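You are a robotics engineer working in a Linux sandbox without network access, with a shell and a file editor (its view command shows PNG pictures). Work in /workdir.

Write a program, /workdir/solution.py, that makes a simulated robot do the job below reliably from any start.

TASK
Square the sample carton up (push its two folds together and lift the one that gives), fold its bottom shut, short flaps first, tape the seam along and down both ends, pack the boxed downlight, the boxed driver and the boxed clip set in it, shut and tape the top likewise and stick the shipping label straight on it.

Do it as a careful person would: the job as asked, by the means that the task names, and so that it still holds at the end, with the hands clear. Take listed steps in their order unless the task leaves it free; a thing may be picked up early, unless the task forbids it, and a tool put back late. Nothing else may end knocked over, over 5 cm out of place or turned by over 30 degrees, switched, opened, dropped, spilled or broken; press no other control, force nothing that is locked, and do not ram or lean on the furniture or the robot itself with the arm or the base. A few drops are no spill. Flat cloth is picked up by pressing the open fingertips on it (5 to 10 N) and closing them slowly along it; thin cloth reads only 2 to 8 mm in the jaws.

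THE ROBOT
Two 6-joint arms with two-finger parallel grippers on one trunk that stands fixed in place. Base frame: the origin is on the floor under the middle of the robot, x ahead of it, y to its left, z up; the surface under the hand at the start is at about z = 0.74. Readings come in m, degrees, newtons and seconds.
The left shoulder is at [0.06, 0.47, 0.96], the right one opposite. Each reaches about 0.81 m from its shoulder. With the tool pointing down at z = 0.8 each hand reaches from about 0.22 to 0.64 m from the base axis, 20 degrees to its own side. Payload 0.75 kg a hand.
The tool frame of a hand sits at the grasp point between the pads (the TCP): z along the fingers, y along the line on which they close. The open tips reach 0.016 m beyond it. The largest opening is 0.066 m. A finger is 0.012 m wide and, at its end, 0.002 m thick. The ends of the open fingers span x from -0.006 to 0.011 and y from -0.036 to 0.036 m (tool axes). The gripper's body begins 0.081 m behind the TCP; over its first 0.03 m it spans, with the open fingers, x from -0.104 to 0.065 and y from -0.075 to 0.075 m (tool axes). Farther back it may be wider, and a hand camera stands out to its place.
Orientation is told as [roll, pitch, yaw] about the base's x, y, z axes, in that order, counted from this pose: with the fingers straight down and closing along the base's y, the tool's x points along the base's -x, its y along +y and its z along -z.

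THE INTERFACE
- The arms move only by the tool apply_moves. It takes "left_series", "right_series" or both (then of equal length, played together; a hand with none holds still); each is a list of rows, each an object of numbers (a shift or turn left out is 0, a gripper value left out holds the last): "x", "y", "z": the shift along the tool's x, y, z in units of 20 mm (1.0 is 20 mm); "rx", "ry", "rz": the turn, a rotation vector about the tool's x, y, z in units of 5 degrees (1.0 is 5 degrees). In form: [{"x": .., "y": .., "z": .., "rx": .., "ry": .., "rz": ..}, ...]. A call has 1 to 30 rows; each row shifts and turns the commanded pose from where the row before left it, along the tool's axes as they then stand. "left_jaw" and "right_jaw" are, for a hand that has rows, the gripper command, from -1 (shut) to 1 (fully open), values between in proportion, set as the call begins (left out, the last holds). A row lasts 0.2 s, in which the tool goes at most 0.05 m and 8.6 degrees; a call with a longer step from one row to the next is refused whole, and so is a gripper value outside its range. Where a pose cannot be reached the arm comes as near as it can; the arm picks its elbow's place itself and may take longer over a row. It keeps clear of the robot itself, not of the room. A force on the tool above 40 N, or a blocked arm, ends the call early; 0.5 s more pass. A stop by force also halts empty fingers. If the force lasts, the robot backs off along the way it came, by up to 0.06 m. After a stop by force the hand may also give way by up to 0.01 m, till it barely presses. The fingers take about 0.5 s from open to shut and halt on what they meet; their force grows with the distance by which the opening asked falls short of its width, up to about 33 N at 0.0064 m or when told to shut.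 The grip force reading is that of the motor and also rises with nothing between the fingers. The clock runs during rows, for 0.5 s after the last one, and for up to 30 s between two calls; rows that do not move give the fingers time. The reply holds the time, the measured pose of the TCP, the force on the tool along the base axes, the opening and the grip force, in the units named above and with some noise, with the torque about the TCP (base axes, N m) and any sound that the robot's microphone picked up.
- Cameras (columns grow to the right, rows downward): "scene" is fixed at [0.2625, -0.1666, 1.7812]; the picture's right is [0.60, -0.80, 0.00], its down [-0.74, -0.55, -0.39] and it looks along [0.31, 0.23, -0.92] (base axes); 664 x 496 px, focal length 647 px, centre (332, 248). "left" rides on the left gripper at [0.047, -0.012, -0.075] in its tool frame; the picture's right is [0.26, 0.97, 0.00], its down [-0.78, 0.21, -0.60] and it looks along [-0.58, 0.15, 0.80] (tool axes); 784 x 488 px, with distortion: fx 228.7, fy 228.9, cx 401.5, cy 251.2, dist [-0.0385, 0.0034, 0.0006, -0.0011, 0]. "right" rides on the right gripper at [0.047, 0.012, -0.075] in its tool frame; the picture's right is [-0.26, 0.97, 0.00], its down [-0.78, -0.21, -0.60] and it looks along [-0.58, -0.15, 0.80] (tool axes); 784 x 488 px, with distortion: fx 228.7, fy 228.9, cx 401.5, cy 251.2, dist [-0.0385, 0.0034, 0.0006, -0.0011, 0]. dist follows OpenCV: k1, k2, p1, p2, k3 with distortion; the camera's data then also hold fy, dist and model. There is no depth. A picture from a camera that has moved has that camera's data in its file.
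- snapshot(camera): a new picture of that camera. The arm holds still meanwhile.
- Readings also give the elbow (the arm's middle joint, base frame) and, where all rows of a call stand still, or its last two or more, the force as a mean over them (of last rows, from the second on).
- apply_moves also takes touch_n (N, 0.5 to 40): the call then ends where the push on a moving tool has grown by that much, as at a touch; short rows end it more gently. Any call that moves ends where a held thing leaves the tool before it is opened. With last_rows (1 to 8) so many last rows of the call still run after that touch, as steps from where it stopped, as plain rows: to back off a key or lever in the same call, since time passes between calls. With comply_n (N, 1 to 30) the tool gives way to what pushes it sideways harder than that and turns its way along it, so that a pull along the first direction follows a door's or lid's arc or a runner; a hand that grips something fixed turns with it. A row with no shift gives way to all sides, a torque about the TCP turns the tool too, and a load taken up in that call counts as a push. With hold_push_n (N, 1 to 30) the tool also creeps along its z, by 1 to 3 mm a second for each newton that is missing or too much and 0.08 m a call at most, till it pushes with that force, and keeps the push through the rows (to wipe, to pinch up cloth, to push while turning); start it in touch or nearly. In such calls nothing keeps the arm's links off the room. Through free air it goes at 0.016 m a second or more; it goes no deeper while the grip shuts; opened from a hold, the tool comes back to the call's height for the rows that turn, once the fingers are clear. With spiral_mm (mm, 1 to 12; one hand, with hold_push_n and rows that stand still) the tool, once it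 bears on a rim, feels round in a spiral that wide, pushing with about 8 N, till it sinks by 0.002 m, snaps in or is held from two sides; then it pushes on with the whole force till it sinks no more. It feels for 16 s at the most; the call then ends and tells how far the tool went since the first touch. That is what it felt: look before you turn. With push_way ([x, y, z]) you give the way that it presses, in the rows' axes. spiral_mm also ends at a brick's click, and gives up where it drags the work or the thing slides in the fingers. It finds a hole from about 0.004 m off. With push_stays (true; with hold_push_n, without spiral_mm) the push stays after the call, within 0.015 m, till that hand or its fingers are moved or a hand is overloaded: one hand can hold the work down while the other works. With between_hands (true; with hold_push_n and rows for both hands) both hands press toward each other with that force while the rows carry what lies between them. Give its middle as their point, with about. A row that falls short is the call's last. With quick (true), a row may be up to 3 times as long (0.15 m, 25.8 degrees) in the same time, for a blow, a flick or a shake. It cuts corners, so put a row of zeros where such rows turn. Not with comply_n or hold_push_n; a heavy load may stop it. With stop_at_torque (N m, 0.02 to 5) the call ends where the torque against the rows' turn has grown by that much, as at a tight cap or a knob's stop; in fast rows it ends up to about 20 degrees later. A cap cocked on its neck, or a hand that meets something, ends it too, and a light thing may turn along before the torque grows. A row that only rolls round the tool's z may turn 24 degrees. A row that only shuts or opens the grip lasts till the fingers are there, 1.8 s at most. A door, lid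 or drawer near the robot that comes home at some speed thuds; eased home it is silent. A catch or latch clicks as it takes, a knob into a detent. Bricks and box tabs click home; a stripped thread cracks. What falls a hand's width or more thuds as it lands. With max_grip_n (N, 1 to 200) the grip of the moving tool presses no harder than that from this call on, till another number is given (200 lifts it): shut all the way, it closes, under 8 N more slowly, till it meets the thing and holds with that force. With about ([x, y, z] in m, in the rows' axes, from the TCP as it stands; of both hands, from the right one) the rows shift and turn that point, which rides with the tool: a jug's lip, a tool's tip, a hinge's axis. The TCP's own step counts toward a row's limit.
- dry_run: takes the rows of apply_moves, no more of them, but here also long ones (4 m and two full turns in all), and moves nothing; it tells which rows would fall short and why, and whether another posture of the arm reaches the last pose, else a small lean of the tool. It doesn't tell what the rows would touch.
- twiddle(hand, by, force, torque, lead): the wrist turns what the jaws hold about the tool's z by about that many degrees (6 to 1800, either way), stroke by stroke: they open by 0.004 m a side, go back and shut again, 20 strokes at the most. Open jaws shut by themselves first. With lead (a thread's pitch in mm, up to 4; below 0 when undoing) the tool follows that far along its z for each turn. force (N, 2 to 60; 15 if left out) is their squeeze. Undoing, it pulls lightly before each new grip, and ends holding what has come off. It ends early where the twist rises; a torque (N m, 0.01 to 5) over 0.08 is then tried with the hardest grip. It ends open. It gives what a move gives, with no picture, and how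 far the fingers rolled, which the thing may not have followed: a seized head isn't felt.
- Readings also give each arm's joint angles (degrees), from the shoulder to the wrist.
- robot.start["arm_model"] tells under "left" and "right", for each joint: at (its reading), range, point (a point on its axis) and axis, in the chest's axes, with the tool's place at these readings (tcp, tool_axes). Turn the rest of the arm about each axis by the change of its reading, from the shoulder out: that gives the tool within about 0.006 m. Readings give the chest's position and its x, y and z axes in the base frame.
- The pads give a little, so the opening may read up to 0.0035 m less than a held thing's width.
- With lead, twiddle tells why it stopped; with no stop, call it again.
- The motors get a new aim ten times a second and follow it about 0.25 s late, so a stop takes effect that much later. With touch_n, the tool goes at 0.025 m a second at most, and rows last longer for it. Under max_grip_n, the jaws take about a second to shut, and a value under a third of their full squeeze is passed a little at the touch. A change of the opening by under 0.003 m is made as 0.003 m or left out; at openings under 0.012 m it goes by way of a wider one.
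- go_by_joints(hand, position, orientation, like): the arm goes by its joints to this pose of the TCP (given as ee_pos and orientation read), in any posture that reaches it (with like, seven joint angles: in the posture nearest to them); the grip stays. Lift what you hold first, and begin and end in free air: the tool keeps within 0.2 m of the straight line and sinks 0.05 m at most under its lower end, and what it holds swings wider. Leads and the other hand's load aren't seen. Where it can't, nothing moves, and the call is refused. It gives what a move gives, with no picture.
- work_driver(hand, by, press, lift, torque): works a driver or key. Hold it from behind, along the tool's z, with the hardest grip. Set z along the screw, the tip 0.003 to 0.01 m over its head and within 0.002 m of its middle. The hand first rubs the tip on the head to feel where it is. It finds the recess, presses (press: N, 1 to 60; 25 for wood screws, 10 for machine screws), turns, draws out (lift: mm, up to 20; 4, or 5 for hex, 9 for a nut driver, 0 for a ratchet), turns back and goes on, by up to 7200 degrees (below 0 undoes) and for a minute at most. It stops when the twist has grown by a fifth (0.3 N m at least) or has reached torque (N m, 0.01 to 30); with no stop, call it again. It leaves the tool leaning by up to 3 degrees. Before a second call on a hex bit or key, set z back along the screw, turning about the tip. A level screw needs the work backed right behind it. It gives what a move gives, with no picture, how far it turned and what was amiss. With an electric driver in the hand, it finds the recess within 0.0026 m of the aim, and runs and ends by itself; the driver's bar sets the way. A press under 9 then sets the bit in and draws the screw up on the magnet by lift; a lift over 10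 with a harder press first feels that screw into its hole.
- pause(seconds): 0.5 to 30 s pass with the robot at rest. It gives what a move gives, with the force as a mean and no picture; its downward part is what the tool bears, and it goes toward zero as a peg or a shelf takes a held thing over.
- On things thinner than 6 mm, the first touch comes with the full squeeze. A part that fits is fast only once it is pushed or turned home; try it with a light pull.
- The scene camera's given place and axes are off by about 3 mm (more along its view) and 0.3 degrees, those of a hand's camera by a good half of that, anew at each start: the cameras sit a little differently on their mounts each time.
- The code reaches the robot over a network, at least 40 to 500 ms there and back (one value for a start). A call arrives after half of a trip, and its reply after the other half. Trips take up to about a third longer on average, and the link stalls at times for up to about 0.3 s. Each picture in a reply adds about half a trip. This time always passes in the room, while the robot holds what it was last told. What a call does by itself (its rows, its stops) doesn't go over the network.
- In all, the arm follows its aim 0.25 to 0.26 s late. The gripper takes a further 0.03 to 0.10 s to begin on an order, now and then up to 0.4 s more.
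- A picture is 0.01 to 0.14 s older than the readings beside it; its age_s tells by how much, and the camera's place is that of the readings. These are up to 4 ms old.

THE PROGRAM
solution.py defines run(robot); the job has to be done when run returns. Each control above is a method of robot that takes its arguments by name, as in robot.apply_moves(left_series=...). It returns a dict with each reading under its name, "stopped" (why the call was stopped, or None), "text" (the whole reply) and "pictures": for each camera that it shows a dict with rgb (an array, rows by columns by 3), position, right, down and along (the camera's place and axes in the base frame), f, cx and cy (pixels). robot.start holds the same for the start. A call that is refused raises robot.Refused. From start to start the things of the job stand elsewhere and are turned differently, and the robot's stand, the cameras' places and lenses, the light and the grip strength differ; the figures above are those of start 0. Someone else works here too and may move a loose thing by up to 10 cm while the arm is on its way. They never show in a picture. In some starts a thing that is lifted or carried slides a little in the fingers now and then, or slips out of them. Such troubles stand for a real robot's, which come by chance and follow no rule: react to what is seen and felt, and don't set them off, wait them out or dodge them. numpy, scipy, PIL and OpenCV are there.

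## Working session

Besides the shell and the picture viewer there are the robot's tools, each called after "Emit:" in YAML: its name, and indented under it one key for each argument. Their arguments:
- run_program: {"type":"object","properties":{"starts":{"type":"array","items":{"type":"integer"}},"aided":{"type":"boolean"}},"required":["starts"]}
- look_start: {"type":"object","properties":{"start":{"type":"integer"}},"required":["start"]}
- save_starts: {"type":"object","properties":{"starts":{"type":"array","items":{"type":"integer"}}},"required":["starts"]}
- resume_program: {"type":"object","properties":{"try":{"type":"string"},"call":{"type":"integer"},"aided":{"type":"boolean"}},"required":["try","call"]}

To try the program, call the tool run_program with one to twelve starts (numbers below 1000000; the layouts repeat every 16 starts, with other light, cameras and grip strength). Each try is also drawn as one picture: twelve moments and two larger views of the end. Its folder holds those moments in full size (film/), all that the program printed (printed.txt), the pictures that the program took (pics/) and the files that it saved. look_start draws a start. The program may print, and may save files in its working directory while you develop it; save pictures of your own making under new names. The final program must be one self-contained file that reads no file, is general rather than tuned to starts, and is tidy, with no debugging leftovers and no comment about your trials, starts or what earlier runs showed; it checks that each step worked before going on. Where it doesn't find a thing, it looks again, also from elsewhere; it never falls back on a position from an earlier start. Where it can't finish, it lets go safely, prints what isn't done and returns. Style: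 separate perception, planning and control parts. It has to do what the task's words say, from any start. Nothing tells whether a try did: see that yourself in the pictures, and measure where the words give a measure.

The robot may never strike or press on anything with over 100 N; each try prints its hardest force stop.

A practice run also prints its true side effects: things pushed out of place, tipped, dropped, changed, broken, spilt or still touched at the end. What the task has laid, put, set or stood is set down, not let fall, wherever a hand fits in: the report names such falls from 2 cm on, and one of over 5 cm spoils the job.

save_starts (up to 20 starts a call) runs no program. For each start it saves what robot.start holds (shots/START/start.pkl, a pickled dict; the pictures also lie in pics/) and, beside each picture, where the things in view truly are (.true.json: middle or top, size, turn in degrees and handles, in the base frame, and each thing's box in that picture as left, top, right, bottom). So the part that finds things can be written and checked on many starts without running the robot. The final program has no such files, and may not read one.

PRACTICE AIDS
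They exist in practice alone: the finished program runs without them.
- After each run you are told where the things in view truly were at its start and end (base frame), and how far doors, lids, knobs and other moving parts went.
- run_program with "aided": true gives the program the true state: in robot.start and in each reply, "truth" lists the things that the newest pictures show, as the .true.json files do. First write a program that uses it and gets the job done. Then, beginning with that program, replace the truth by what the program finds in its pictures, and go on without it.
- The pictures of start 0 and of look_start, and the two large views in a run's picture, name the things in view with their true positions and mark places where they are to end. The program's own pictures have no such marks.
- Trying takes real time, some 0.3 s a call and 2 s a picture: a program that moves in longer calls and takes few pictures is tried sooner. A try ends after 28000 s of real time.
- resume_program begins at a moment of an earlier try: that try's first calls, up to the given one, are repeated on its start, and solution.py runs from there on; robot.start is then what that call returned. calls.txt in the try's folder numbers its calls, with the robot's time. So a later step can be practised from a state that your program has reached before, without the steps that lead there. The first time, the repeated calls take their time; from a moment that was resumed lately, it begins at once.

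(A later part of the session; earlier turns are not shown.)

```bash
cd /workdir && cat dev/src/46_plan_flaps.py dev/src/47_plan_tape.py dev/src/48_plan_packing.py dev/src/50_control.py
```

```text
# ======================================================================================
# Planning: the flaps. All frames are given in the upright carton's own frame.
# ======================================================================================

FLAP_SPRING = (0.2, 0.2, 0.4, 0.4)


def on_flap(flap, angle, axes, reach, along=0.0, gap=0.0):
    """Fingertips on the outer face of an upper flap, this far from its crease; in touch they bear its spring."""
    middle, out, _, height = Carton(Frame()).walls()[flap]
    way, face = Z * cos(angle) - out * sin(angle), out * cos(angle) + Z * sin(angle)
    force = 0.0 if gap else FLAP_SPRING[flap] * np.interp(angle, (0, 10, 50, 90), (0.2, 1, 1, 0.8)) / reach
    return Frame(middle + Z * height + reach * way + (BOARD + 0.002 + gap) * face + along * cross(Z, out), axes, -force * face)


def plan_short_flap(hand, most):
    """A hand's paths to its short flap, to fold it this far, and away. It leans clear of the far long flap."""
    s = SIDE[hand]

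    def tips(angle, gap=0.0):
        axes = turn(X, -20) @ turn(Y, s * np.interp(angle, (0, 130), (55, 0))) @ turn(Z, -90) @ DOWN
        return on_flap(HANDS.index(hand), angle, axes, 0.05, -s * 0.035, gap)

    near = [tips(0, 0.04).shifted(0.09 * Z), tips(0, 0.02)]
    away = [tips(angle, 0.001) for angle in np.arange(most - 10, 65, -10)] + [tips(70, 0.09)]
    return near, [tips(angle) for angle in np.r_[np.arange(0, most, 10), most]], away


def flap_pinch(up=0.0):
    """The right fingertips round the long flap on the +y side."""
    return Frame([-0.025, (WIDTH + BOARD) / 2, LONG_HINGE + FLAP - 0.036 + up], turn(Y, -20) @ DOWN)


SEAM_HOLD, HOLD_AT = leaning(0, 35, 180), 0.04


def on_long_flap(hand, angle, gap=0.0):
    """A hand on its long flap. The left one is open and pushes with its outer finger, so that the other
    finger passes over the flap's edge and ends on the right hand's flap."""
    if hand == "right":
        return on_flap(2, angle, leaning(98, 35, -SEAM), (WIDTH - WIDEST) / 2, 0.033 - HOLD_AT, gap)
    axes = turn(X, np.interp(angle, (40, 90), (45, 0))) @ SEAM_HOLD
    finger = on_flap(3, angle, axes, (WIDTH - WIDEST) / 2, HOLD_AT, gap)
    return (finger @ Frame(-WIDEST / 2 * Y)).pushing(finger.push)


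def plan_long_flap(hand):
    """A hand's paths to its long flap and to fold it shut."""
    near = [on_long_flap(hand, 0, 0.03).shifted(0.09 * Z), on_long_flap(hand, 0, 0.015)]
    return near, [on_long_flap(hand, angle) for angle in range(0, 91, 10)]


def holding_seam(force):
    """The open left fingertips on both shut flaps."""
    return Frame([HOLD_AT, 0, LID + 0.003], SEAM_HOLD, -force * Z)


# ======================================================================================
# Planning: the tape gun. While it is held, the right arm's tool is the gun's frame moved to its roller.
# ======================================================================================

GUN_WEIGHT, GUN_BALANCE = 4.5, np.array([0.02, -0.01, 0.0])
GUN_NOSE = np.array([0.147, -0.058, -GUN_HALF_WIDTH])
GUN_LEANS, GUN_SWEEPS = ((7, 7), (10, 7), (13, 7), (13, 3), (16, 0)), (-20, -35, -50, -65)


@dataclass
class GunLift:
    """How the lying gun is taken up and laid back.

    The hand leans sideways to keep the forearm off its stop, and pitches to allow for the gun's sag. The gun
    rolls up from its side with its nose near the table, and sweeps round meanwhile to spare the wrist.
    """
    gun: Frame
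    lean: float
    pitch: float
    sweep: float

    def grip(self, up=0.0):
        tilt = turn(X, self.lean + 50 * up) @ turn(Y, self.pitch - 50 * up)
        return self.gun @ GUN_GRIP.shifted(up * Z).turned(tilt) @ FINGERTIP

    @property
    def hang(self):
        """How the gun hangs in the hand as it is gripped."""
        return np.r_[ZERO, rotvec((turn(X, self.lean) @ turn(Y, self.pitch)).T)]

    def rollers(self):
        def rolled(share, up):
            axes = turn(Z, self.sweep * share) @ self.gun.axes @ turn(Y, 28 * share) @ turn(X, 58 * share)
            return Frame(self.gun.at(GUN_NOSE) + up * Z, axes) @ Frame(ROLLER - GUN_NOSE)

        return [rolled(k / 10, min(0.01, 0.005 * k)) for k in range(11)] + [rolled(1.2, 0.05), rolled(1.45, 0.15)]

    def taking(self):
        """The fingertips' path down to the handle and up with the gun."""
        fingers = gun_as_tool(self.hang, 90).inverse() @ FINGERTIP
        return [self.grip(0.13), self.grip(0.06)] + [roller @ fingers for roller in self.rollers()]

    def laying(self, hang, share):
        """The fingertips' path that lays the gun back, with a share of its slip in the jaws made good."""
        held, lying = gun_as_tool(hang), gun_as_tool(self.hang + share * hang * [1, 0, 0, 0, 0, 1], 90)
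        return [roller.shifted(0.002 * Z) @ held.blend(lying, done).inverse() @ FINGERTIP
                for roller, done in zip(self.rollers()[::-1], np.r_[0, 0, np.linspace(0, 1, 11)])]


def gun_as_tool(hang, most=(10, 9, 30)):
    """The roller as the hand's tool. The wrist can make good only so much of each turn of the gun in the jaws."""
    roller = GUN_GRIP.inverse() @ hanging(hang) @ Frame(ROLLER)
    return Frame(roller.origin, GUN_GRIP.axes.T @ spin(np.clip(hang[3:], np.negative(most), most)))


def rolling(x, z, slope, push=(0, 0)):
    """The roller in the carton's frame, z above the shut flaps. The handle rises toward +x with the slope."""
    return Frame([x, 0, LID + z], turn(Z, 180) @ turn(Y, slope) @ np.column_stack([X, Z, -Y]), [push[0], 0, push[1]])


def pried(roller, angle):
    """The aim for a roller that the hand presses on by turning the gun about the grip."""
    grip = Frame(GUN_GRIP.origin - ROLLER)
    return (roller @ grip @ Frame(axes=turn(Z, angle)) @ grip.inverse()).pushing(roller.push)


END = LENGTH / 2 + BOARD
WALL_SLOPES = {-1: 110.0, 1: 35.0}
WALL_STOPS = {-1: (-0.042, -0.023, -0.003), 1: (-0.008, -0.027, -0.048)}
# How far the roller wanders sideways at the first, second and third press, as the handle shifts in the jaws.
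WALL_DRIFTS = {-1: (-0.009, -0.004, -0.004), 1: (0.0, 0.0, 0.0)}


def on_wall(end, z, pry=0.0, force=0.0, gap=0.0):
    """The roller on the wall at one end (-1 or 1) of the seam."""
    return pried(rolling(end * (END + ROLLER_RADIUS + gap), z, WALL_SLOPES[end], (-end * force, 0)), end * pry)


def on_top(x, force=0.0, gap=0.0, slope=80.0):
    """The roller on the seam. At this slope it lies right under the grip, so the push does not pry."""
    return rolling(x, ROLLER_RADIUS + gap, slope, (0, -force))


def plan_leaving_seam():
    """Up from the far wall and back over the carton. The gun leans, so that the wrist stays bent."""
    return [rolling(x, 0.06, slope).shifted(y * Y).turned(turn(X, lean))
            for x, y, slope, lean in ((END + 0.04, 0, 50, -20), (0.0, 0.08, 75, -20), (-0.08, 0.16, 70, 0))]


def holding_aside(force=0.0, up=0.0):
    """The open left fingertips on the far flap, leaning out of the gun's way."""
    return Frame([0.03, -0.064, LID + 0.003 + up], leaning(-90, 30, 270), -force * Z)


# ======================================================================================
# Planning: packing. The hand is nearly as wide as the carton, so it leans to keep its body in the middle.
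# ======================================================================================

BERTHS = {"downlight": (0.0, -0.036, -20), "driver": (-0.045, 0.026, 12), "clip set": (0.063, 0.028, 13)}


def berth(carton, name, turned=0):
    """The frame of a box as it is set down on the carton's floor, tilted with the hand."""
    x, y, tilt = BERTHS[name]
    _, width, height = BOX_SIZES[name]
    floor = standing(*carton.frame.origin[:2], TABLE + 2 * BOARD, wrap(carton.frame.yaw, 180))
    return floor @ Frame([x, y, (width * abs(sin(tilt)) + height * cos(tilt)) / 2], turn(X, tilt) @ turn(Z, turned))


def over_carton(tips):
    return tips.shifted(Z * (TABLE + 0.235 - tips.origin[2]))


def plan_packing(box, name, carton, obstacles):
    """The grip on a box, and its turn in the carton, that leave the left hand the most room in there."""
    walls, skin = carton.solids(), hand_solids(box.size[1] + 0.008).skin(0.015)

    def room(choice):
        tips = berth(carton, name, choice[1]) @ choice[0]
        body = (tips @ FINGERTIP.inverse()).at(skin)
        ends = carton.frame.local(body[body[:, 2] < TABLE + 0.2])[:, 0]
        return min(LENGTH / 2 - np.abs(ends).max(), 0.018) + min(walls.distance(body).min(), 0.002)

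    choices = [(box_grip(box.size, back, pitch), turned)
               for pitch in (0, 7, -7, 14, -14, 21, -21, 28, -28) for back in (False, True) for turned in (0, 180)]
    for grip, turned in sorted(choices, key=lambda choice: -round(room(choice), 3)):
        start, end = box.frame @ grip, berth(carton, name, turned) @ grip
        if (room((grip, turned)) > 0.008 and can_work_at("left", start, obstacles) and within_reach("left", end)
                and can_carry("left", [hover_over(start), over_carton(hover_over(start)), over_carton(end), end])):
            return grip, turned
    raise OutOfReach(f"the {name} cannot be taken so that it goes into the carton")


# ======================================================================================
# Control
# ======================================================================================

class Arm:
    """One arm: where it truly is, where it is meant to be, and the command that gets it there.

    The joints are springs with friction. A command therefore lies beyond the aim by what they give
    under the arm's weight, the load and the force to exert, plus a trim learnt in free air.
    """
    STIFFNESS = np.array([88.0, 250.0, 245.0, 58.0, 100.0, 35.0])
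    STICTION = np.array([0.23, 0.49, 0.43, 0.11, 0.09, 0.22])
    SAG_AT_WRIST = np.array([0.0, 1.45, 1.25, 0.0, 0.0, 0.0])
    SAG_AT_TCP = np.array([0.0, 0.65, 0.8, 2.4, 1.6, 0.0])

    def __init__(self, hand, calibration, reply):
        self.hand, self.calibration = hand, calibration
        self.tool, self.weight, self.weight_centre = FINGERTIP, 0.0, ZERO
        self.trim, self.heading = np.zeros(6), np.zeros(6)
        self.note(reply)
        self.give_up_aim()

    def note(self, reply):
        """Takes in the readings. The pose is read more finely than the joints, and so refines them."""
        axes = Rotation.from_euler("xyz", reply[self.hand + "_orientation"], degrees=True).as_matrix() @ DOWN
        self.reading = Frame(reply[self.hand + "_ee_pos"], axes)
        joints = np.delete(reply[self.hand + "_joint angles"], 2)
        posture = Posture(self.hand, joints)
        miss = posture.tcp.offset_to(self.reading)
        scale = np.array([1e4] * 3 + [math.degrees(20)] * 3)
        slope = posture.jacobian(posture.tcp.origin) * scale[:, None] * math.radians(1)
        miss = np.r_[miss[:3], np.radians(miss[3:])] * scale
        self.joints = joints + np.linalg.solve(slope.T @ slope + np.eye(6) / 0.05 ** 2, slope.T @ miss)
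        self.opening = reply[self.hand + "_opening"]
        self.force = np.array(reply[self.hand + "_wrist_force"])
        self.torque = np.array(reply[self.hand + "_ft_torque"])

    def give_up_aim(self):
        self.command, self.planned, self.push, self.twist = self.reading, self.joints, ZERO, ZERO

    @property
    def tcp(self):
        return self.calibration.true_tcp(self.hand, self.joints)

    @property
    def pose(self):
        return self.tcp @ self.tool

    @property
    def aim(self):
        return (self.calibration.true_tcp(self.hand, self.planned) @ self.tool).pushing(self.push, self.twist)

    def course(self, frames, start=None, margin=1.0):
        """The joint readings at which the tool stands in each of some closely spaced frames."""
        offsets, foot, _ = self.calibration.of_arm(self.hand)
        tcps = [(frame @ self.tool.inverse()).shifted(-foot) for frame in frames]
        start = self.planned if start is None else start
        return [joints - offsets for joints in trace(self.hand, start + offsets, tcps, margin)]

    def spare(self, frames, start=None):
        """The least that the joints keep from their stops along a path from the aim, or from other joints."""
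        try:
            path = ([self.aim] if start is None else []) + list(frames)
            return min(map(joint_margin, self.course(densify([path], 0.03)[0], start, -30)))
        except OutOfReach:
            return -math.inf

    def can_follow(self, frames, margin=4.0):
        return self.spare(frames) >= margin

    def postures(self, frame):
        """The joint readings that put the tool in a frame: with the wrist bent as usual, and flipped."""
        offsets, foot, _ = self.calibration.of_arm(self.hand)
        return [joints - offsets for joints in joint_solutions(self.hand, (frame @ self.tool.inverse()).shifted(-foot))]

    def posture_for(self, frames):
        """The joint readings at the first frame from which the arm follows the rest with most to spare."""
        path = list(frames[:1]) + list(frames)
        options = [(self.spare(path, joints), joints) for joints in self.postures(path[0])]
        spare, joints = max(options, key=lambda option: option[0], default=(0.0, None))
        DEV.log("   postures", options) if spare < 1 else None  #dev
        if spare < 1:
            raise OutOfReach(f"no posture of the {self.hand} arm suits the path from {np.round(path[0].origin, 2)}")
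        return joints

    def springs(self, joints, push, twist):
        """By how much the joints give under the load and while the tool exerts a force and a torque."""
        posture = Posture(self.hand, joints + self.calibration.of_arm(self.hand)[0])
        torque = posture.jacobian((posture.tcp @ self.tool).origin).T @ np.r_[push, twist]
        torque += self.weight * posture.jacobian(posture.tcp.at(self.weight_centre))[2]
        return (np.degrees(torque / self.STIFFNESS) + self.SAG_AT_WRIST * posture.jacobian(posture.wrist)[2]
                + self.SAG_AT_TCP * posture.jacobian(posture.tcp.origin)[2])

    def lead(self, joints, push=ZERO, twist=ZERO):
        """Makes these joints the aim, and gives the joints to command for it."""
        sprung = joints + self.springs(joints, push, twist)
        step = sprung - self.planned - self.springs(self.planned, self.push, self.twist)
        self.heading = np.where(np.abs(step) > 0.02, np.sign(step), self.heading)
        self.planned, self.push, self.twist = joints, push, twist
        led = sprung + self.STICTION * self.heading + self.trim
        self.led = np.clip(led, *JOINT_RANGES.T)  #dev
        return np.clip(led, *JOINT_RANGES.T)

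    def correct(self):
        """Trims away what the arm now misses its aim by. For free air only."""
        miss = self.planned - self.joints
        self.trim = np.clip(self.trim + 0.9 * miss, -2.0, 2.0)
        self.heading = np.where(np.abs(miss) > 0.03, np.sign(miss), self.heading)

    def row(self, command):
        change = Frame().offset_to(self.command.inverse() @ command)
        self.command = command
        return dict(zip(("x", "y", "z", "rx", "ry", "rz"), map(float, change / ([0.02] * 3 + [5.0] * 3))))


class Rig:
    """Both arms and the cameras. All moves are given as true frames of the hands' tools."""
    ROW_TIME, MOST_ROWS = 0.2, 30

    def __init__(self, robot):
        self.robot, self.calibration = robot, Calibration()
        self.arms = {hand: Arm(hand, self.calibration, robot.start) for hand in HANDS}
        self.left, self.right = self.arms.values()
        self.heard, self.at_rest = [], True

    def call(self, name, **arguments):
        try:
            reply = getattr(self.robot, name)(**arguments)
        except self.robot.Refused as refusal:
            raise OutOfReach(str(refusal)) from refusal
        for arm in self.arms.values():
            arm.note(reply)
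        self.at_rest = name == "pause"
        if reply.get("heard"):
            self.heard.append(str(reply["heard"]))
        return reply

    def times_heard(self, sound):
        return sum(heard.count(sound) for heard in self.heard)

    def look(self, camera):
        if not self.at_rest:
            self.wait(0.9)
        picture = self.robot.snapshot(camera=camera)["pictures"][camera]
        view = View(camera, picture, {hand: (arm.joints, arm.opening) for hand, arm in self.arms.items()})
        DEV.saw(self, view)  #dev
        return self.calibration.correct(view)

    def wait(self, seconds):
        while seconds > 0:
            self.call("pause", seconds=min(seconds, 30))
            seconds -= 30

    def move(self, speed=0.15, settle=False, jaws=None, **paths):
        """Takes each named hand's tool through its frames, the hands in step. Jaws are given as openings."""
        arms = [self.arms[hand] for hand in paths]
        dense = densify([[arm.aim] + list(paths[arm.hand]) for arm in arms], speed * self.ROW_TIME)
        courses = [arm.course(frames) for arm, frames in zip(arms, dense)]
        commands = [[arm.command] + [Posture(arm.hand, arm.lead(joints, frame.push, frame.twist)).tcp
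                                     for joints, frame in zip(course, frames)]
                    for arm, course, frames in zip(arms, courses, dense)]
        commands = [rest + rest[-1:] * (3 if settle else 1) for rest in densify(commands, 0.048, 8.2)]
        for first in range(0, len(commands[0]), self.MOST_ROWS):
            series = {arm.hand + "_series": [arm.row(command) for command in rest[first:first + self.MOST_ROWS]]
                      for arm, rest in zip(arms, commands)}
            series.update({hand + "_jaw": 2 * opening / WIDEST - 1 for hand, opening in (jaws or {}).items()})
            self.check(self.call("apply_moves", **series), arms)
        DEV.moved(self, arms, settle)  #dev
        if settle:
            self.settle(*paths)

    def check(self, reply, arms):
        if reply["stopped"]:
            for arm in arms:
                arm.give_up_aim()
            raise Trouble(f"a move was stopped: {reply['stopped']}")

    def settle(self, *hands):
        """Brings hands that stand in free air onto their aims."""
        for _ in range(3):
            misses = {hand: self.arms[hand].pose.offset_to(self.arms[hand].aim) for hand in hands}
            off = [self.arms[hand] for hand, miss in misses.items() if norm(miss[:3]) > 0.001 or norm(miss[3:]) > 1]
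            if not off:
                break
            for arm in off:
                arm.correct()
            self.move(**{arm.hand: [arm.aim] * 3 for arm in off})

    def press(self, way, **aims):
        """Brings tools up against surfaces with their aims' forces; gives how much farther that way each one lay."""
        farther = dict.fromkeys(aims, 0.0)
        for _ in range(2):
            self.move(**{hand: [aim.shifted(farther[hand] * way)] * 2 for hand, aim in aims.items()}, speed=0.02)
            farther = {hand: (self.arms[hand].pose.origin - aim.origin) @ way for hand, aim in aims.items()}
        return farther

    def swing(self, hand, joints):
        """Takes an arm to these joint readings by its joints, which may bend the wrist the other way."""
        arm = self.arms[hand]
        arm.trim = np.zeros(6)
        led = arm.lead(np.array(joints, float))
        command = Posture(hand, led).tcp
        orientation = Rotation.from_matrix(command.axes @ DOWN).as_euler("xyz", degrees=True)
        try:
            reply = self.call("go_by_joints", hand=hand, position=command.origin.tolist(),
                              orientation=orientation.tolist(), like=np.insert(led, 2, 0.0).tolist())
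        except OutOfReach:
            arm.planned = arm.joints
            raise
        arm.command = command
        self.check(reply, [arm])

    def grip(self, hand, opening, most=None):
        """Sets the jaws and waits for them; gives the opening that they come to."""
        arguments = {hand + "_series": [{}] * (4 if most is None else 7), hand + "_jaw": 2 * opening / WIDEST - 1}
        if most is not None:
            arguments["max_grip_n"] = most
        self.call("apply_moves", **arguments)
        return self.arms[hand].opening
```

```bash
cd /workdir && cat dev/src/60_job.py
```

```text
# ======================================================================================
# The job
# ======================================================================================

def columns(pairs):
    """Pairs of frames as the paths of the two hands."""
    return dict(zip(HANDS, map(list, zip(*pairs))))


def placed(frame, pairs):
    return columns([(frame @ left, frame @ right) for left, right in pairs])


class Job:
    """The steps of the job, and what is known of the things."""

    def __init__(self, robot):
        self.rig = Rig(robot)
        self.left, self.right = self.rig.left, self.rig.right
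        self.carton = self.scene = self.work = self.hang = None

    def steps(self):
        return [self.learn_arms, self.make_room, self.square_up, self.stand_up, self.shut_bottom, self.tape_seam,
                self.turn_over, self.pack]

    # ---- getting about

    def park(self, *hands):
        """Takes the hands up and out to their own sides."""
        for hand in hands:
            arm = self.rig.arms[hand]
            home = self.rig.calibration.true_tcp(hand, PARKED) @ arm.tool
            raised = arm.aim.pushing().shifted(Z * max(0.0, 1.06 - arm.aim.origin[2]))
            aside = raised.shifted((home.origin - raised.origin) * [0.5, 0.7, 0])
            paths = ([raised, home], [home]) if arm.planned[4] > 0 else ([raised, aside], [aside], [raised])
            for path in paths:
                if arm.can_follow(path):
                    self.rig.move(**{hand: path}, speed=0.24)
                    break
            self.rig.swing(hand, PARKED)

    def approach(self, hand, path, opening=None):
        """Takes a hand to the first frame of a path, high in free air, in a posture that suits all of it."""
        arm, jaws = self.rig.arms[hand], None if opening is None else {hand: opening}
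        top = max(arm.aim.origin[2], path[0].origin[2])
        way = [frame.pushing().shifted(Z * (top - frame.origin[2])) for frame in (arm.aim, path[0])]
        if not arm.can_follow(way + path):
            self.park(hand)
            way = [path[0]]
            if not arm.can_follow(path):
                self.rig.swing(hand, arm.posture_for(path))
        self.rig.move(**{hand: way + path[:1]}, speed=0.24, jaws=jaws)

    # ---- looking

    def see_flat_carton(self):
        place = find_flat_carton([self.rig.look("scene")], np.r_[self.carton.frame.origin[:2], self.carton.frame.yaw])
        if place is None:
            raise Trouble("the flat carton is not to be seen")
        self.carton = flat_carton(*place)
        DEV.carton(self, "flat")  #dev
        return place

    def see_carton(self, make, guesses, spread, cameras=("scene",)):
        """Looks for the carton near where it may be, and takes the best fit as its state."""
        views = [self.rig.look(camera) for camera in cameras]
        fit = max((fit_carton(views, make, numbers, spread, make(*numbers).frame.origin[2], self.scene.obstacles())
                   for numbers in guesses), key=lambda fit: fit.merit)
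        self.carton = make(*fit.numbers)
        DEV.carton(self, "seen %d/%d doubt %s" % (fit.matched, fit.expected, fit.doubt[:4] * [1000, 1000, 1, 1]))  #dev

    def see_lying_carton(self, corners):
        ground = self.carton.ground
        self.see_carton(lying_carton, [[*ground.origin[:2], ground.yaw + 90, corner] for corner in corners], [12])

    def see_upright_carton(self, expected, cameras=("scene",), flaps=8.0):
        def make(x, y, yaw, corner, *upper):
            return upright_carton(x, y, yaw, corner, upper, expected.lower[0] > 45)

        numbers = [*expected.frame.origin[:2], expected.frame.yaw % 360, expected.corner, *expected.upper]
        self.see_carton(make, [numbers], [3] + [flaps] * 4, cameras)

    def see_box(self, name, cameras=("scene", "left")):
        known = self.scene.boxes[name]
        box = find_box([self.rig.look(camera) for camera in cameras], name,
                       np.r_[known.frame.origin[:2], known.frame.yaw], known.floor)
        if box is None:
            raise Trouble(f"the {name} is not to be seen")
        box.frame = box.frame.turned(turn(Z, 180 * (box.frame.axes[:, 0] @ known.frame.axes[:, 0] < 0)))
        self.scene.boxes[name] = box
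        DEV.things("est %s %.0f" % ((box.frame.origin * 1000).round(), box.frame.yaw), name)  #dev
        return box

    def see_gun(self):
        known = self.scene.gun
        gun = find_gun([self.rig.look("scene"), self.rig.look("right")], np.r_[known.origin[:2], known.yaw])
        if gun is None:
            raise Trouble("the tape gun is not to be seen")
        DEV.things("est %s %.0f" % ((gun.origin * 1000).round(), gun.yaw), "gun")  #dev
        self.scene.gun = gun
        return gun

    def see_held_gun(self):
        """Looks how the gun hangs in the hand, and makes its roller the tool."""
        arm = self.right
        fit = fit_held_gun(self.rig.look("right"), self.rig.look("scene"), arm.tcp @ GUN_GRIP.inverse(), self.hang)
        DEV.log("   in hand", fit.numbers * [1e3, 1e3, 1e3, 1, 1, 1], fit.matched, fit.expected)  #dev
        if fit.share < 0.33:
            raise Trouble("the tape gun is not to be seen in the hand")
        self.hang, arm.tool = fit.numbers, gun_as_tool(fit.numbers)

    # ---- the steps

    def learn_arms(self):
        """Finds out where the hands truly are from many views of the flat carton, and finds the things."""
        rig = self.rig
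        for hand in HANDS:
            rig.swing(hand, PARKED)
        views = [rig.look("scene")]
        place = find_flat_carton(views)
        for hand in HANDS:
            for pose in calibration_tour(hand, np.r_[place[:2], TABLE]):
                if rig.arms[hand].can_follow([pose]):
                    rig.move(**{hand: [pose]}, speed=0.24, jaws={hand: WIDEST})
                    views.append(rig.look(hand))
            self.park(hand)
        place, shares = calibrate(rig.calibration, views, place)
        DEV.log("cal", place * [1000, 1000, 1], "%.2f" % min(shares), *[rig.calibration.of_arm(h)[0] for h in HANDS])  #dev
        self.carton = flat_carton(*place)
        DEV.carton(self, "flat")  #dev
        self.scene = Scene(*find_table(views), find_label(views), find_gun(views),
                           {name: find_box(views, name) for name in BOX_SIZES})
        DEV.log("table", self.scene.front, self.scene.left, self.scene.leaflet.origin * 1000)  #dev

    def make_room(self):
        """Sets the boxes aside and slides the flat carton to where both arms can open it."""
        self.work = choose_work_place(self.scene)
        start, goal = np.r_[self.carton.frame.origin[:2], self.carton.frame.yaw], choose_flat_place(self.scene, self.work)
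        zone = work_zone(self.scene, [start, (start + goal) / 2, goal])
        astray = [name for name, box in self.scene.boxes.items()
                  if zone.distance(box.solids().skin()).min() < 0 or not is_handy(box, self.scene.obstacles(but=name))]
        while astray:
            moved = next((name for name in astray if self.set_aside(name, zone)), None)
            if moved:
                astray.remove(moved)
            elif not any(self.hand_over(name) or self.draw_in(name) for name in astray):
                raise Trouble(f"the {astray[0]} cannot be set aside")
        self.park("left")
        start = self.see_flat_carton()
        if norm((start - goal) / [0.012, 0.015, 5]) > 1:
            self.slide_flat_carton(start, goal)

    def set_aside(self, name, zone):
        """Sets a box outside the zone with the left hand, if that can be done."""
        obstacles = self.scene.obstacles(but=name)
        plan = plan_transfer("left", self.scene.boxes[name], storage_places(self.scene, name, zone), obstacles)
        if plan:
            self.transfer("left", name, *plan)
        return plan is not None

    def hand_over(self, name):
        """Has the right hand lay a box on the flat carton for the left one, if that can be done."""
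        box, (x, y, _) = self.scene.boxes[name], self.carton.ground.at([-0.02, 0.0, 0.0])
        spots = [lying_box(box.size, x, y, box.frame.yaw + turned, TABLE + 0.011) for turned in (0, 30, -30, 60, -60)]
        plan = plan_transfer("right", box, spots, self.scene.obstacles(but=name)) if box.floor < TABLE + 0.005 else None
        if plan:
            self.park("left")
            self.transfer("right", name, *plan)
            self.park("right")
        return plan is not None

    def draw_in(self, name):
        """Draws a far box nearer with a fingertip on its top, if that can be done."""
        box = self.scene.boxes[name]
        plan = plan_drawing_in(box, self.scene.obstacles(but=name))
        if plan:
            tips, pull = plan
            self.approach("left", [hover_over(tips).pushing(), tips], WIDEST)
            self.rig.move(left=[tips.shifted(0.008 * Z).pushing()], settle=True)
            tips = tips.shifted(-Z * self.rig.press(-Z, left=tips)["left"])
            DEV.hands(self, "on " + name)  #dev
            self.rig.move(left=[tips.shifted(pull)], speed=0.03)
            DEV.hands(self, "drawn")  #dev
            self.rig.move(left=[hover_over(tips.shifted(pull)).pushing()])
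            self.scene.boxes[name] = Box(box.frame.shifted(pull), box.size)
            if norm(self.see_box(name).frame.origin - box.frame.origin) < 0.01:
                raise Trouble(f"the {name} does not come nearer")
        return plan is not None

    def transfer(self, hand, name, grip, spot):
        """Carries a box to a spot and sets it down."""
        self.pick_box(hand, name, grip)
        tips = spot.frame @ aligned(grip)
        self.rig.move(**{hand: [hover_over(tips), tips.shifted(0.012 * Z)]}, settle=True)
        self.rig.move(**{hand: [tips.shifted(0.001 * Z)]}, speed=0.04)
        self.rig.grip(hand, WIDEST)
        self.scene.boxes[name] = spot
        self.rig.move(**{hand: [hover_over(tips)]})
        self.see_box(name, ("scene", hand))

    def pick_box(self, hand, name, grip):
        rig = self.rig
        tips = self.scene.boxes[name].frame @ grip
        self.approach(hand, [hover_over(tips), tips], WIDEST)
        box = self.see_box(name, ("scene", hand))
        tips = box.frame @ grip
        rig.move(**{hand: [hover_over(tips), tips.shifted(-0.035 * tips.axes[:, 2])]}, settle=True)
        rig.move(**{hand: [tips]}, speed=0.06, settle=True)
        DEV.hands(self, "at " + name)  #dev
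        rig.grip(hand, 0.0)
        rig.move(**{hand: [hover_over(tips)]})
        DEV.hands(self, "has " + name)  #dev
        if abs(rig.arms[hand].opening - box.size[1]) > 0.006:
            raise Trouble(f"the {name} is not in the hand")

    def slide_flat_carton(self, start, goal):
        """Presses on the flat carton near its folds and slides it."""
        def pressing(place, up, force):
            frame = standing(*place[:2], TABLE + 0.012 + up, place[2] - 90)
            return [frame @ Frame(spot, turn(X, lean) @ DOWN, -force * Z)
                    for spot, lean in (([-0.045, 0.175, 0], -6), ([0.0, -0.11, 0], 0))]

        course = [pressing(place, 0, 8) for place in [start] + plan_slide(self.scene, start, goal)]
        above = [pressing(start, 0.08, 0), pressing(start, 0.01, 0)]
        for hand, path in columns(above + course).items():
            self.approach(hand, path, 0.0)
        self.rig.move(**columns(above[1:]), settle=True)
        lower = self.rig.press(-Z, **dict(zip(HANDS, course[0])))
        DEV.hands(self, "press %s" % lower)  #dev
        self.rig.move(**{hand: [tips.shifted(-lower[hand] * Z) for tips in path]
                         for hand, path in columns(course[1:]).items()}, speed=0.04)
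        DEV.hands(self, "slid")  #dev
        self.rig.move(**columns([pressing(goal, 0.005, 0), pressing(goal, 0.08, 0)]), speed=0.06)
        self.park(*HANDS)
        self.carton = flat_carton(*goal)
        self.see_flat_carton()

    def square_up(self):
        """Opens the flat carton, and bends it past square for a while so that it springs back to square."""
        for _ in range(5):
            if self.carton.corner > 82:
                return
            if self.carton.corner < 16:
                self.lift_fold()
            else:
                self.overbend()
            self.park(*HANDS)
            self.see_lying_carton((5, 30, 60, 90))
        raise Trouble("the carton does not stay square")

    def lift_fold(self):
        """Pushes the two folds together, lifts the one that gives, and lets it down to where it then rests."""
        rig = self.rig
        near, lift, lower = (placed(self.carton.ground, part) for part in plan_opening())
        for hand in HANDS:
            self.approach(hand, near[hand] + lift[hand], 0.0)
        rig.move(**{hand: near[hand][1:2] for hand in HANDS}, settle=True)
        rig.move(**{hand: near[hand][2:] for hand in HANDS}, speed=0.04, settle=True)
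        rig.move(**lift, speed=0.025)
        DEV.peek(self, "arc")  #dev
        rig.wait(15)
        rig.move(**lower, speed=0.06)

    def overbend(self):
        rig, ground = self.rig, self.carton.ground
        near, lift = (placed(ground, part) for part in plan_straddling(self.carton.corner))
        for hand, opening in zip(HANDS, (0.0, STRADDLE - 0.004)):
            self.approach(hand, near[hand] + lift[hand], opening)
        rig.move(**near, settle=True)
        rig.move(**lift, speed=0.035)
        DEV.peek(self, "square")  #dev
        ground = ground.shifted(ground.axes[:, 1] * ground.local(self.left.pose.origin - self.left.aim.origin + ground.origin)[1])
        tips = ground @ astride_fold(88, 0, (3.5, -14))
        ground = ground.shifted(-Z * (rig.press(-Z, right=tips)["right"] + 0.001))
        DEV.peek(self, "pressed")  #dev
        rig.move(left=[ground @ at_fold(0.2, 0.04, -43), ground @ at_fold(0.3, 0.28, -30)])
        DEV.peek(self, "free")  #dev
        there, back = ([ground @ frame for frame in part] for part in plan_overbend())
        rig.move(right=there, speed=0.03, jaws={"right": STRADDLE})
        DEV.peek(self, "over")  #dev
        rig.wait(45)
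        rig.move(right=back, speed=0.06, jaws={"right": STRADDLE + 0.004})

    def tumble(self, plan):
        rig, paths = self.rig, {hand: plan.paths(hand) for hand in HANDS}
        for hand, opening in zip(HANDS, (WIDEST, 0.0)):
            self.approach(hand, sum(paths[hand], []), opening)
        for stage, speed in enumerate((0.15, 0.02, 0.06, 0.06)):
            rig.move(**{hand: paths[hand][stage] for hand in HANDS}, speed=speed, settle=stage == 0)
            DEV.peek(self, "tumble %d" % stage)  #dev
        self.park(*HANDS)

    def stand_up(self):
        """Stands the carton on its top flaps."""
        self.tumble(plan_standing_up(self.carton, self.work))
        self.see_upright_carton(upright_carton(*self.work, 90))

    def shut_bottom(self):
        self.fold_short_flaps(156)
        self.see_upright_carton(replace(self.carton, upper=np.array([99.0, 99, 0, 0])))
        self.drag_carton(self.work, SEAM)
        self.fold_long_flaps()

    def fold_short_flaps(self, most):
        """Folds the short flaps well past shut and keeps them so for a while, that they stay down."""
        rig = self.rig
        near, fold, away = ({hand: [self.carton.frame @ tips for tips in plan_short_flap(hand, most)[k]]
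                             for hand in HANDS} for k in range(3))
        for hand in HANDS:
            self.approach(hand, near[hand] + fold[hand], 0.0)
        rig.move(**near, settle=True)
        rig.move(**fold, speed=0.04)
        DEV.peek(self, "shorts")  #dev
        rig.wait(50)
        rig.move(**away, speed=0.08)
        self.park(*HANDS)

    def drag_carton(self, place, yaw):
        """Pinches a long flap and draws the upright carton over the table."""
        rig, start = self.rig, self.carton.frame
        goal = standing(*place, start.origin[2], yaw)
        course = [start.blend(goal, share) @ flap_pinch() for share in np.linspace(0, 1, 9)]
        self.approach("right", [start @ flap_pinch(0.08)] + course, 0.04)
        rig.move(right=course[:1], speed=0.08, settle=True)
        rig.grip("right", 0.0)
        rig.move(right=course, speed=0.04)
        DEV.peek(self, "dragged")  #dev
        rig.grip("right", 0.04)
        rig.move(right=[goal @ flap_pinch(0.08)])
        self.park("right")
        self.see_upright_carton(replace(self.carton, frame=goal))

    def fold_long_flaps(self):
        """Folds both long flaps shut, and leaves the left hand holding them."""
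        rig, frame = self.rig, self.carton.frame
        near, fold = ({hand: [frame @ tips for tips in plan_long_flap(hand)[k]] for hand in HANDS} for k in range(2))
        for hand, opening in zip(HANDS, (WIDEST, 0.0)):
            self.approach(hand, near[hand] + fold[hand], opening)
        rig.move(**near, settle=True)
        for a, b in ((0, 3), (3, 5), (5, 7), (7, 9), (9, 10)):
            rig.move(**{hand: fold[hand][a:b] for hand in HANDS}, speed=0.03)
            DEV.peek(self, "longs")  #dev
        rig.press(-Z, left=frame @ holding_seam(13))
        rig.move(right=[self.right.aim.pushing().shifted(frame.axes @ [-0.03, 0.09, 0.09])])
        self.park("right")
        self.see_upright_carton(replace(self.carton, upper=np.full(4, 90.0)), flaps=2.0)
        DEV.hands(self, "held")  #dev

    def turn_over(self):
        self.see_upright_carton(self.carton, flaps=2.0)
        goal = upright_carton(*choose_packing_place(self.scene), 180, closed_below=True)
        self.tumble(plan_flip(self.carton, goal))
        self.see_upright_carton(goal, flaps=3.0)

    def pack(self):
        for name in BOX_SIZES:
            self.pack_box(name)

    def pack_box(self, name):
        rig, box = self.rig, self.scene.boxes[name]
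        grip, turned = plan_packing(box, name, self.carton, self.scene.obstacles(but=name) + self.carton.solids())
        self.pick_box("left", name, grip)
        rig.move(left=[over_carton(self.left.aim)])
        self.see_upright_carton(self.carton, flaps=3.0)
        tips = berth(self.carton, name, turned) @ grip
        rig.move(left=[over_carton(tips)], settle=True)
        DEV.hands(self, "over")  #dev
        rig.move(left=[tips.shifted(0.125 * Z)], speed=0.06, settle=True)
        DEV.peek(self, "entering")  #dev
        rig.move(left=[tips.shifted(0.012 * Z)], speed=0.06)
        rig.move(left=[tips], speed=0.03)
        DEV.peek(self, "in")  #dev
        rig.grip("left", min(box.size[1] + 0.01, WIDEST))
        rig.move(left=[over_carton(tips)], speed=0.06)
        del self.scene.boxes[name]
        DEV.peek(self, "packed", name, hands=False)  #dev

    def plan_gun_lift(self):
        def spare(lift):
            path = lift.taking()
            return max((self.right.spare(path, joints) for joints in self.right.postures(path[0])[1:]), default=0.0)

        lifts = (GunLift(self.scene.gun, *lean, sweep) for lean in GUN_LEANS for sweep in GUN_SWEEPS)
        lift = first_good(lifts, spare, 6.0)
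        DEV.log("   lift", lift.lean, lift.pitch, lift.sweep, spare(lift))  #dev
        if spare(lift) < 1:
            raise OutOfReach("the tape gun lies out of reach")
        return lift

    def take_gun(self):
        """Takes the gun by its handle, with the wrist flipped; gives the way that it came."""
        rig, arm = self.rig, self.right
        rig.swing("right", arm.postures(self.plan_gun_lift().grip(0.13))[1])
        rig.grip("right", WIDEST)
        self.see_gun()
        lift = self.plan_gun_lift()
        rig.move(right=[lift.grip(0.13), lift.grip(0.06)], settle=True)
        rig.move(right=[lift.grip()], speed=0.06, settle=True)
        rig.grip("right", 0.0)
        self.hang, arm.tool = lift.hang, gun_as_tool(lift.hang, 90)
        arm.weight, arm.weight_centre = GUN_WEIGHT, GUN_GRIP.local(GUN_BALANCE)
        rig.move(right=lift.rollers(), speed=0.1)
        self.see_held_gun()
        return lift

    def put_gun_back(self, lift):
        rig, arm = self.rig, self.right
        self.see_held_gun()
        DEV.gun(self, "back")  #dev
        arm.tool = FINGERTIP
        ways = ((replace(lift, sweep=sweep, lean=lift.lean + more), share)
                for share in (1.0, 0.6, 0.2) for more in (0, 4) for sweep in GUN_SWEEPS)
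        lift, share = first_good(ways, lambda way: arm.spare(way[0].laying(self.hang, way[1])), 4.0)
        path = lift.laying(self.hang, share)
        DEV.log("   lay", lift.lean, lift.sweep, share, arm.spare(path))  #dev
        rig.move(right=path[:2], settle=True)
        rig.move(right=path[2:], speed=0.06)
        DEV.peek(self, "down", "gun")  #dev
        arm.weight = 0.0
        rig.move(right=[arm.aim] * 2)
        rig.grip("right", WIDEST)
        rig.move(right=[arm.aim.shifted(0.13 * Z).turned(turn(lift.gun.axes[:, 0], 6) @ turn(lift.gun.axes[:, 1], -6))])
        DEV.peek(self, "laid", "gun", hands=False)  #dev

    def tape_wall(self, end):
        """Runs the roller along an end wall, and presses harder wherever the tape is not heard to unroll."""
        rig, stops = self.rig, WALL_STOPS[end]
        for drift in WALL_DRIFTS[end]:
            self.see_held_gun()
            frame, pry = self.carton.frame @ Frame(-drift * Y), 9
            z = min(stops[0], -0.012)
            rig.move(right=[frame @ on_wall(end, z, gap=0.008)], speed=0.05, settle=True)
            DEV.gun(self, "ready")  #dev
            rig.heard.clear()
            rig.move(right=[frame @ on_wall(end, z, 0, 4.5)], speed=0.04)
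            for count, z in enumerate(stops, 1):
                for pry in range(pry, 25, 3):
                    rig.move(right=[frame @ on_wall(end, z, pry, 4.5)] * 2, speed=0.03)
                    DEV.gun(self, "z %.0f pry %d" % (z * 1000, pry))  #dev
                    if rig.times_heard("rip") >= count:
                        break
                if not rig.times_heard("rip"):
                    break
                pry = max(pry, 15)
            rig.move(right=[frame @ on_wall(end, z, pry / 3, gap=0.01)], speed=0.05)
            self.see_held_gun()
            if rig.times_heard("rip"):
                return
        raise Trouble("the tape does not take")

    def tape_top(self):
        """Runs the roller along the seam. The left hand gives way to it once the tape holds the flaps."""
        rig, arm, frame = self.rig, self.right, self.carton.frame
        rig.move(right=[frame @ on_top(-END - 0.012, gap=0.012, slope=95), frame @ on_top(0.014 - END, gap=0.012)], speed=0.08)
        self.see_held_gun()
        rig.move(right=[frame @ on_top(0.014 - END, gap=0.008)], speed=0.05, settle=True)
        DEV.gun(self, "over top")  #dev
        seam = frame.shifted(-Z * rig.press(-Z, right=frame @ on_top(0.014 - END, 9))["right"])
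        DEV.gun(self, "on top")  #dev
        rig.move(right=[seam @ on_top(-0.04, 9)], speed=0.03)
        DEV.gun(self, "third")  #dev
        rig.move(left=[frame @ holding_seam(0).shifted([0.01, 0, 0.02]), frame @ holding_aside(up=0.02)], settle=True)
        DEV.peek(self, "left off", hands=False)  #dev
        rig.press(-Z, left=frame @ holding_aside(8))
        rig.move(right=[seam @ on_top(END - 0.04, 9)], speed=0.03)
        height = arm.aim.origin[2]
        self.see_held_gun()
        DEV.gun(self, "near end")  #dev
        seam = seam.shifted(Z * (arm.aim.origin[2] - height))
        rig.move(right=[seam @ on_top(END - 0.002, 9)], speed=0.03)
        DEV.gun(self, "end")  #dev
        rig.move(right=[frame @ on_top(END - 0.002, gap=0.01)], speed=0.05)

    def tape_seam(self):
        """Tapes the shut flaps that the left hand holds: up one end, along the seam and down the other end."""
        rig, frame = self.rig, self.carton.frame
        lift = self.take_gun()
        rig.move(right=[frame @ on_wall(-1, z, gap=gap) for z, gap in ((0.03, 0.04), (-0.045, 0.015))])
        self.tape_wall(-1)
        self.tape_top()
        rig.move(left=[self.left.aim.pushing(-18 * Z)], speed=0.03)
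        rig.move(right=[frame @ on_wall(1, z, gap=gap) for z, gap in ((0.018, 0.0), (0.0, 0.01))], speed=0.08)
        self.tape_wall(1)
        away = [frame @ roller for roller in plan_leaving_seam()]
        rig.move(right=away[:1], speed=0.08)
        DEV.gun(self, "away")  #dev
        rig.move(left=[frame @ holding_aside(up=up) for up in (0.0, 0.06)])
        self.park("left")
        rig.move(right=away[1:])
        self.put_gun_back(lift)
        self.park("right")


def run(robot):
    job = Job(robot)
    for step in job.steps():
        step()
```

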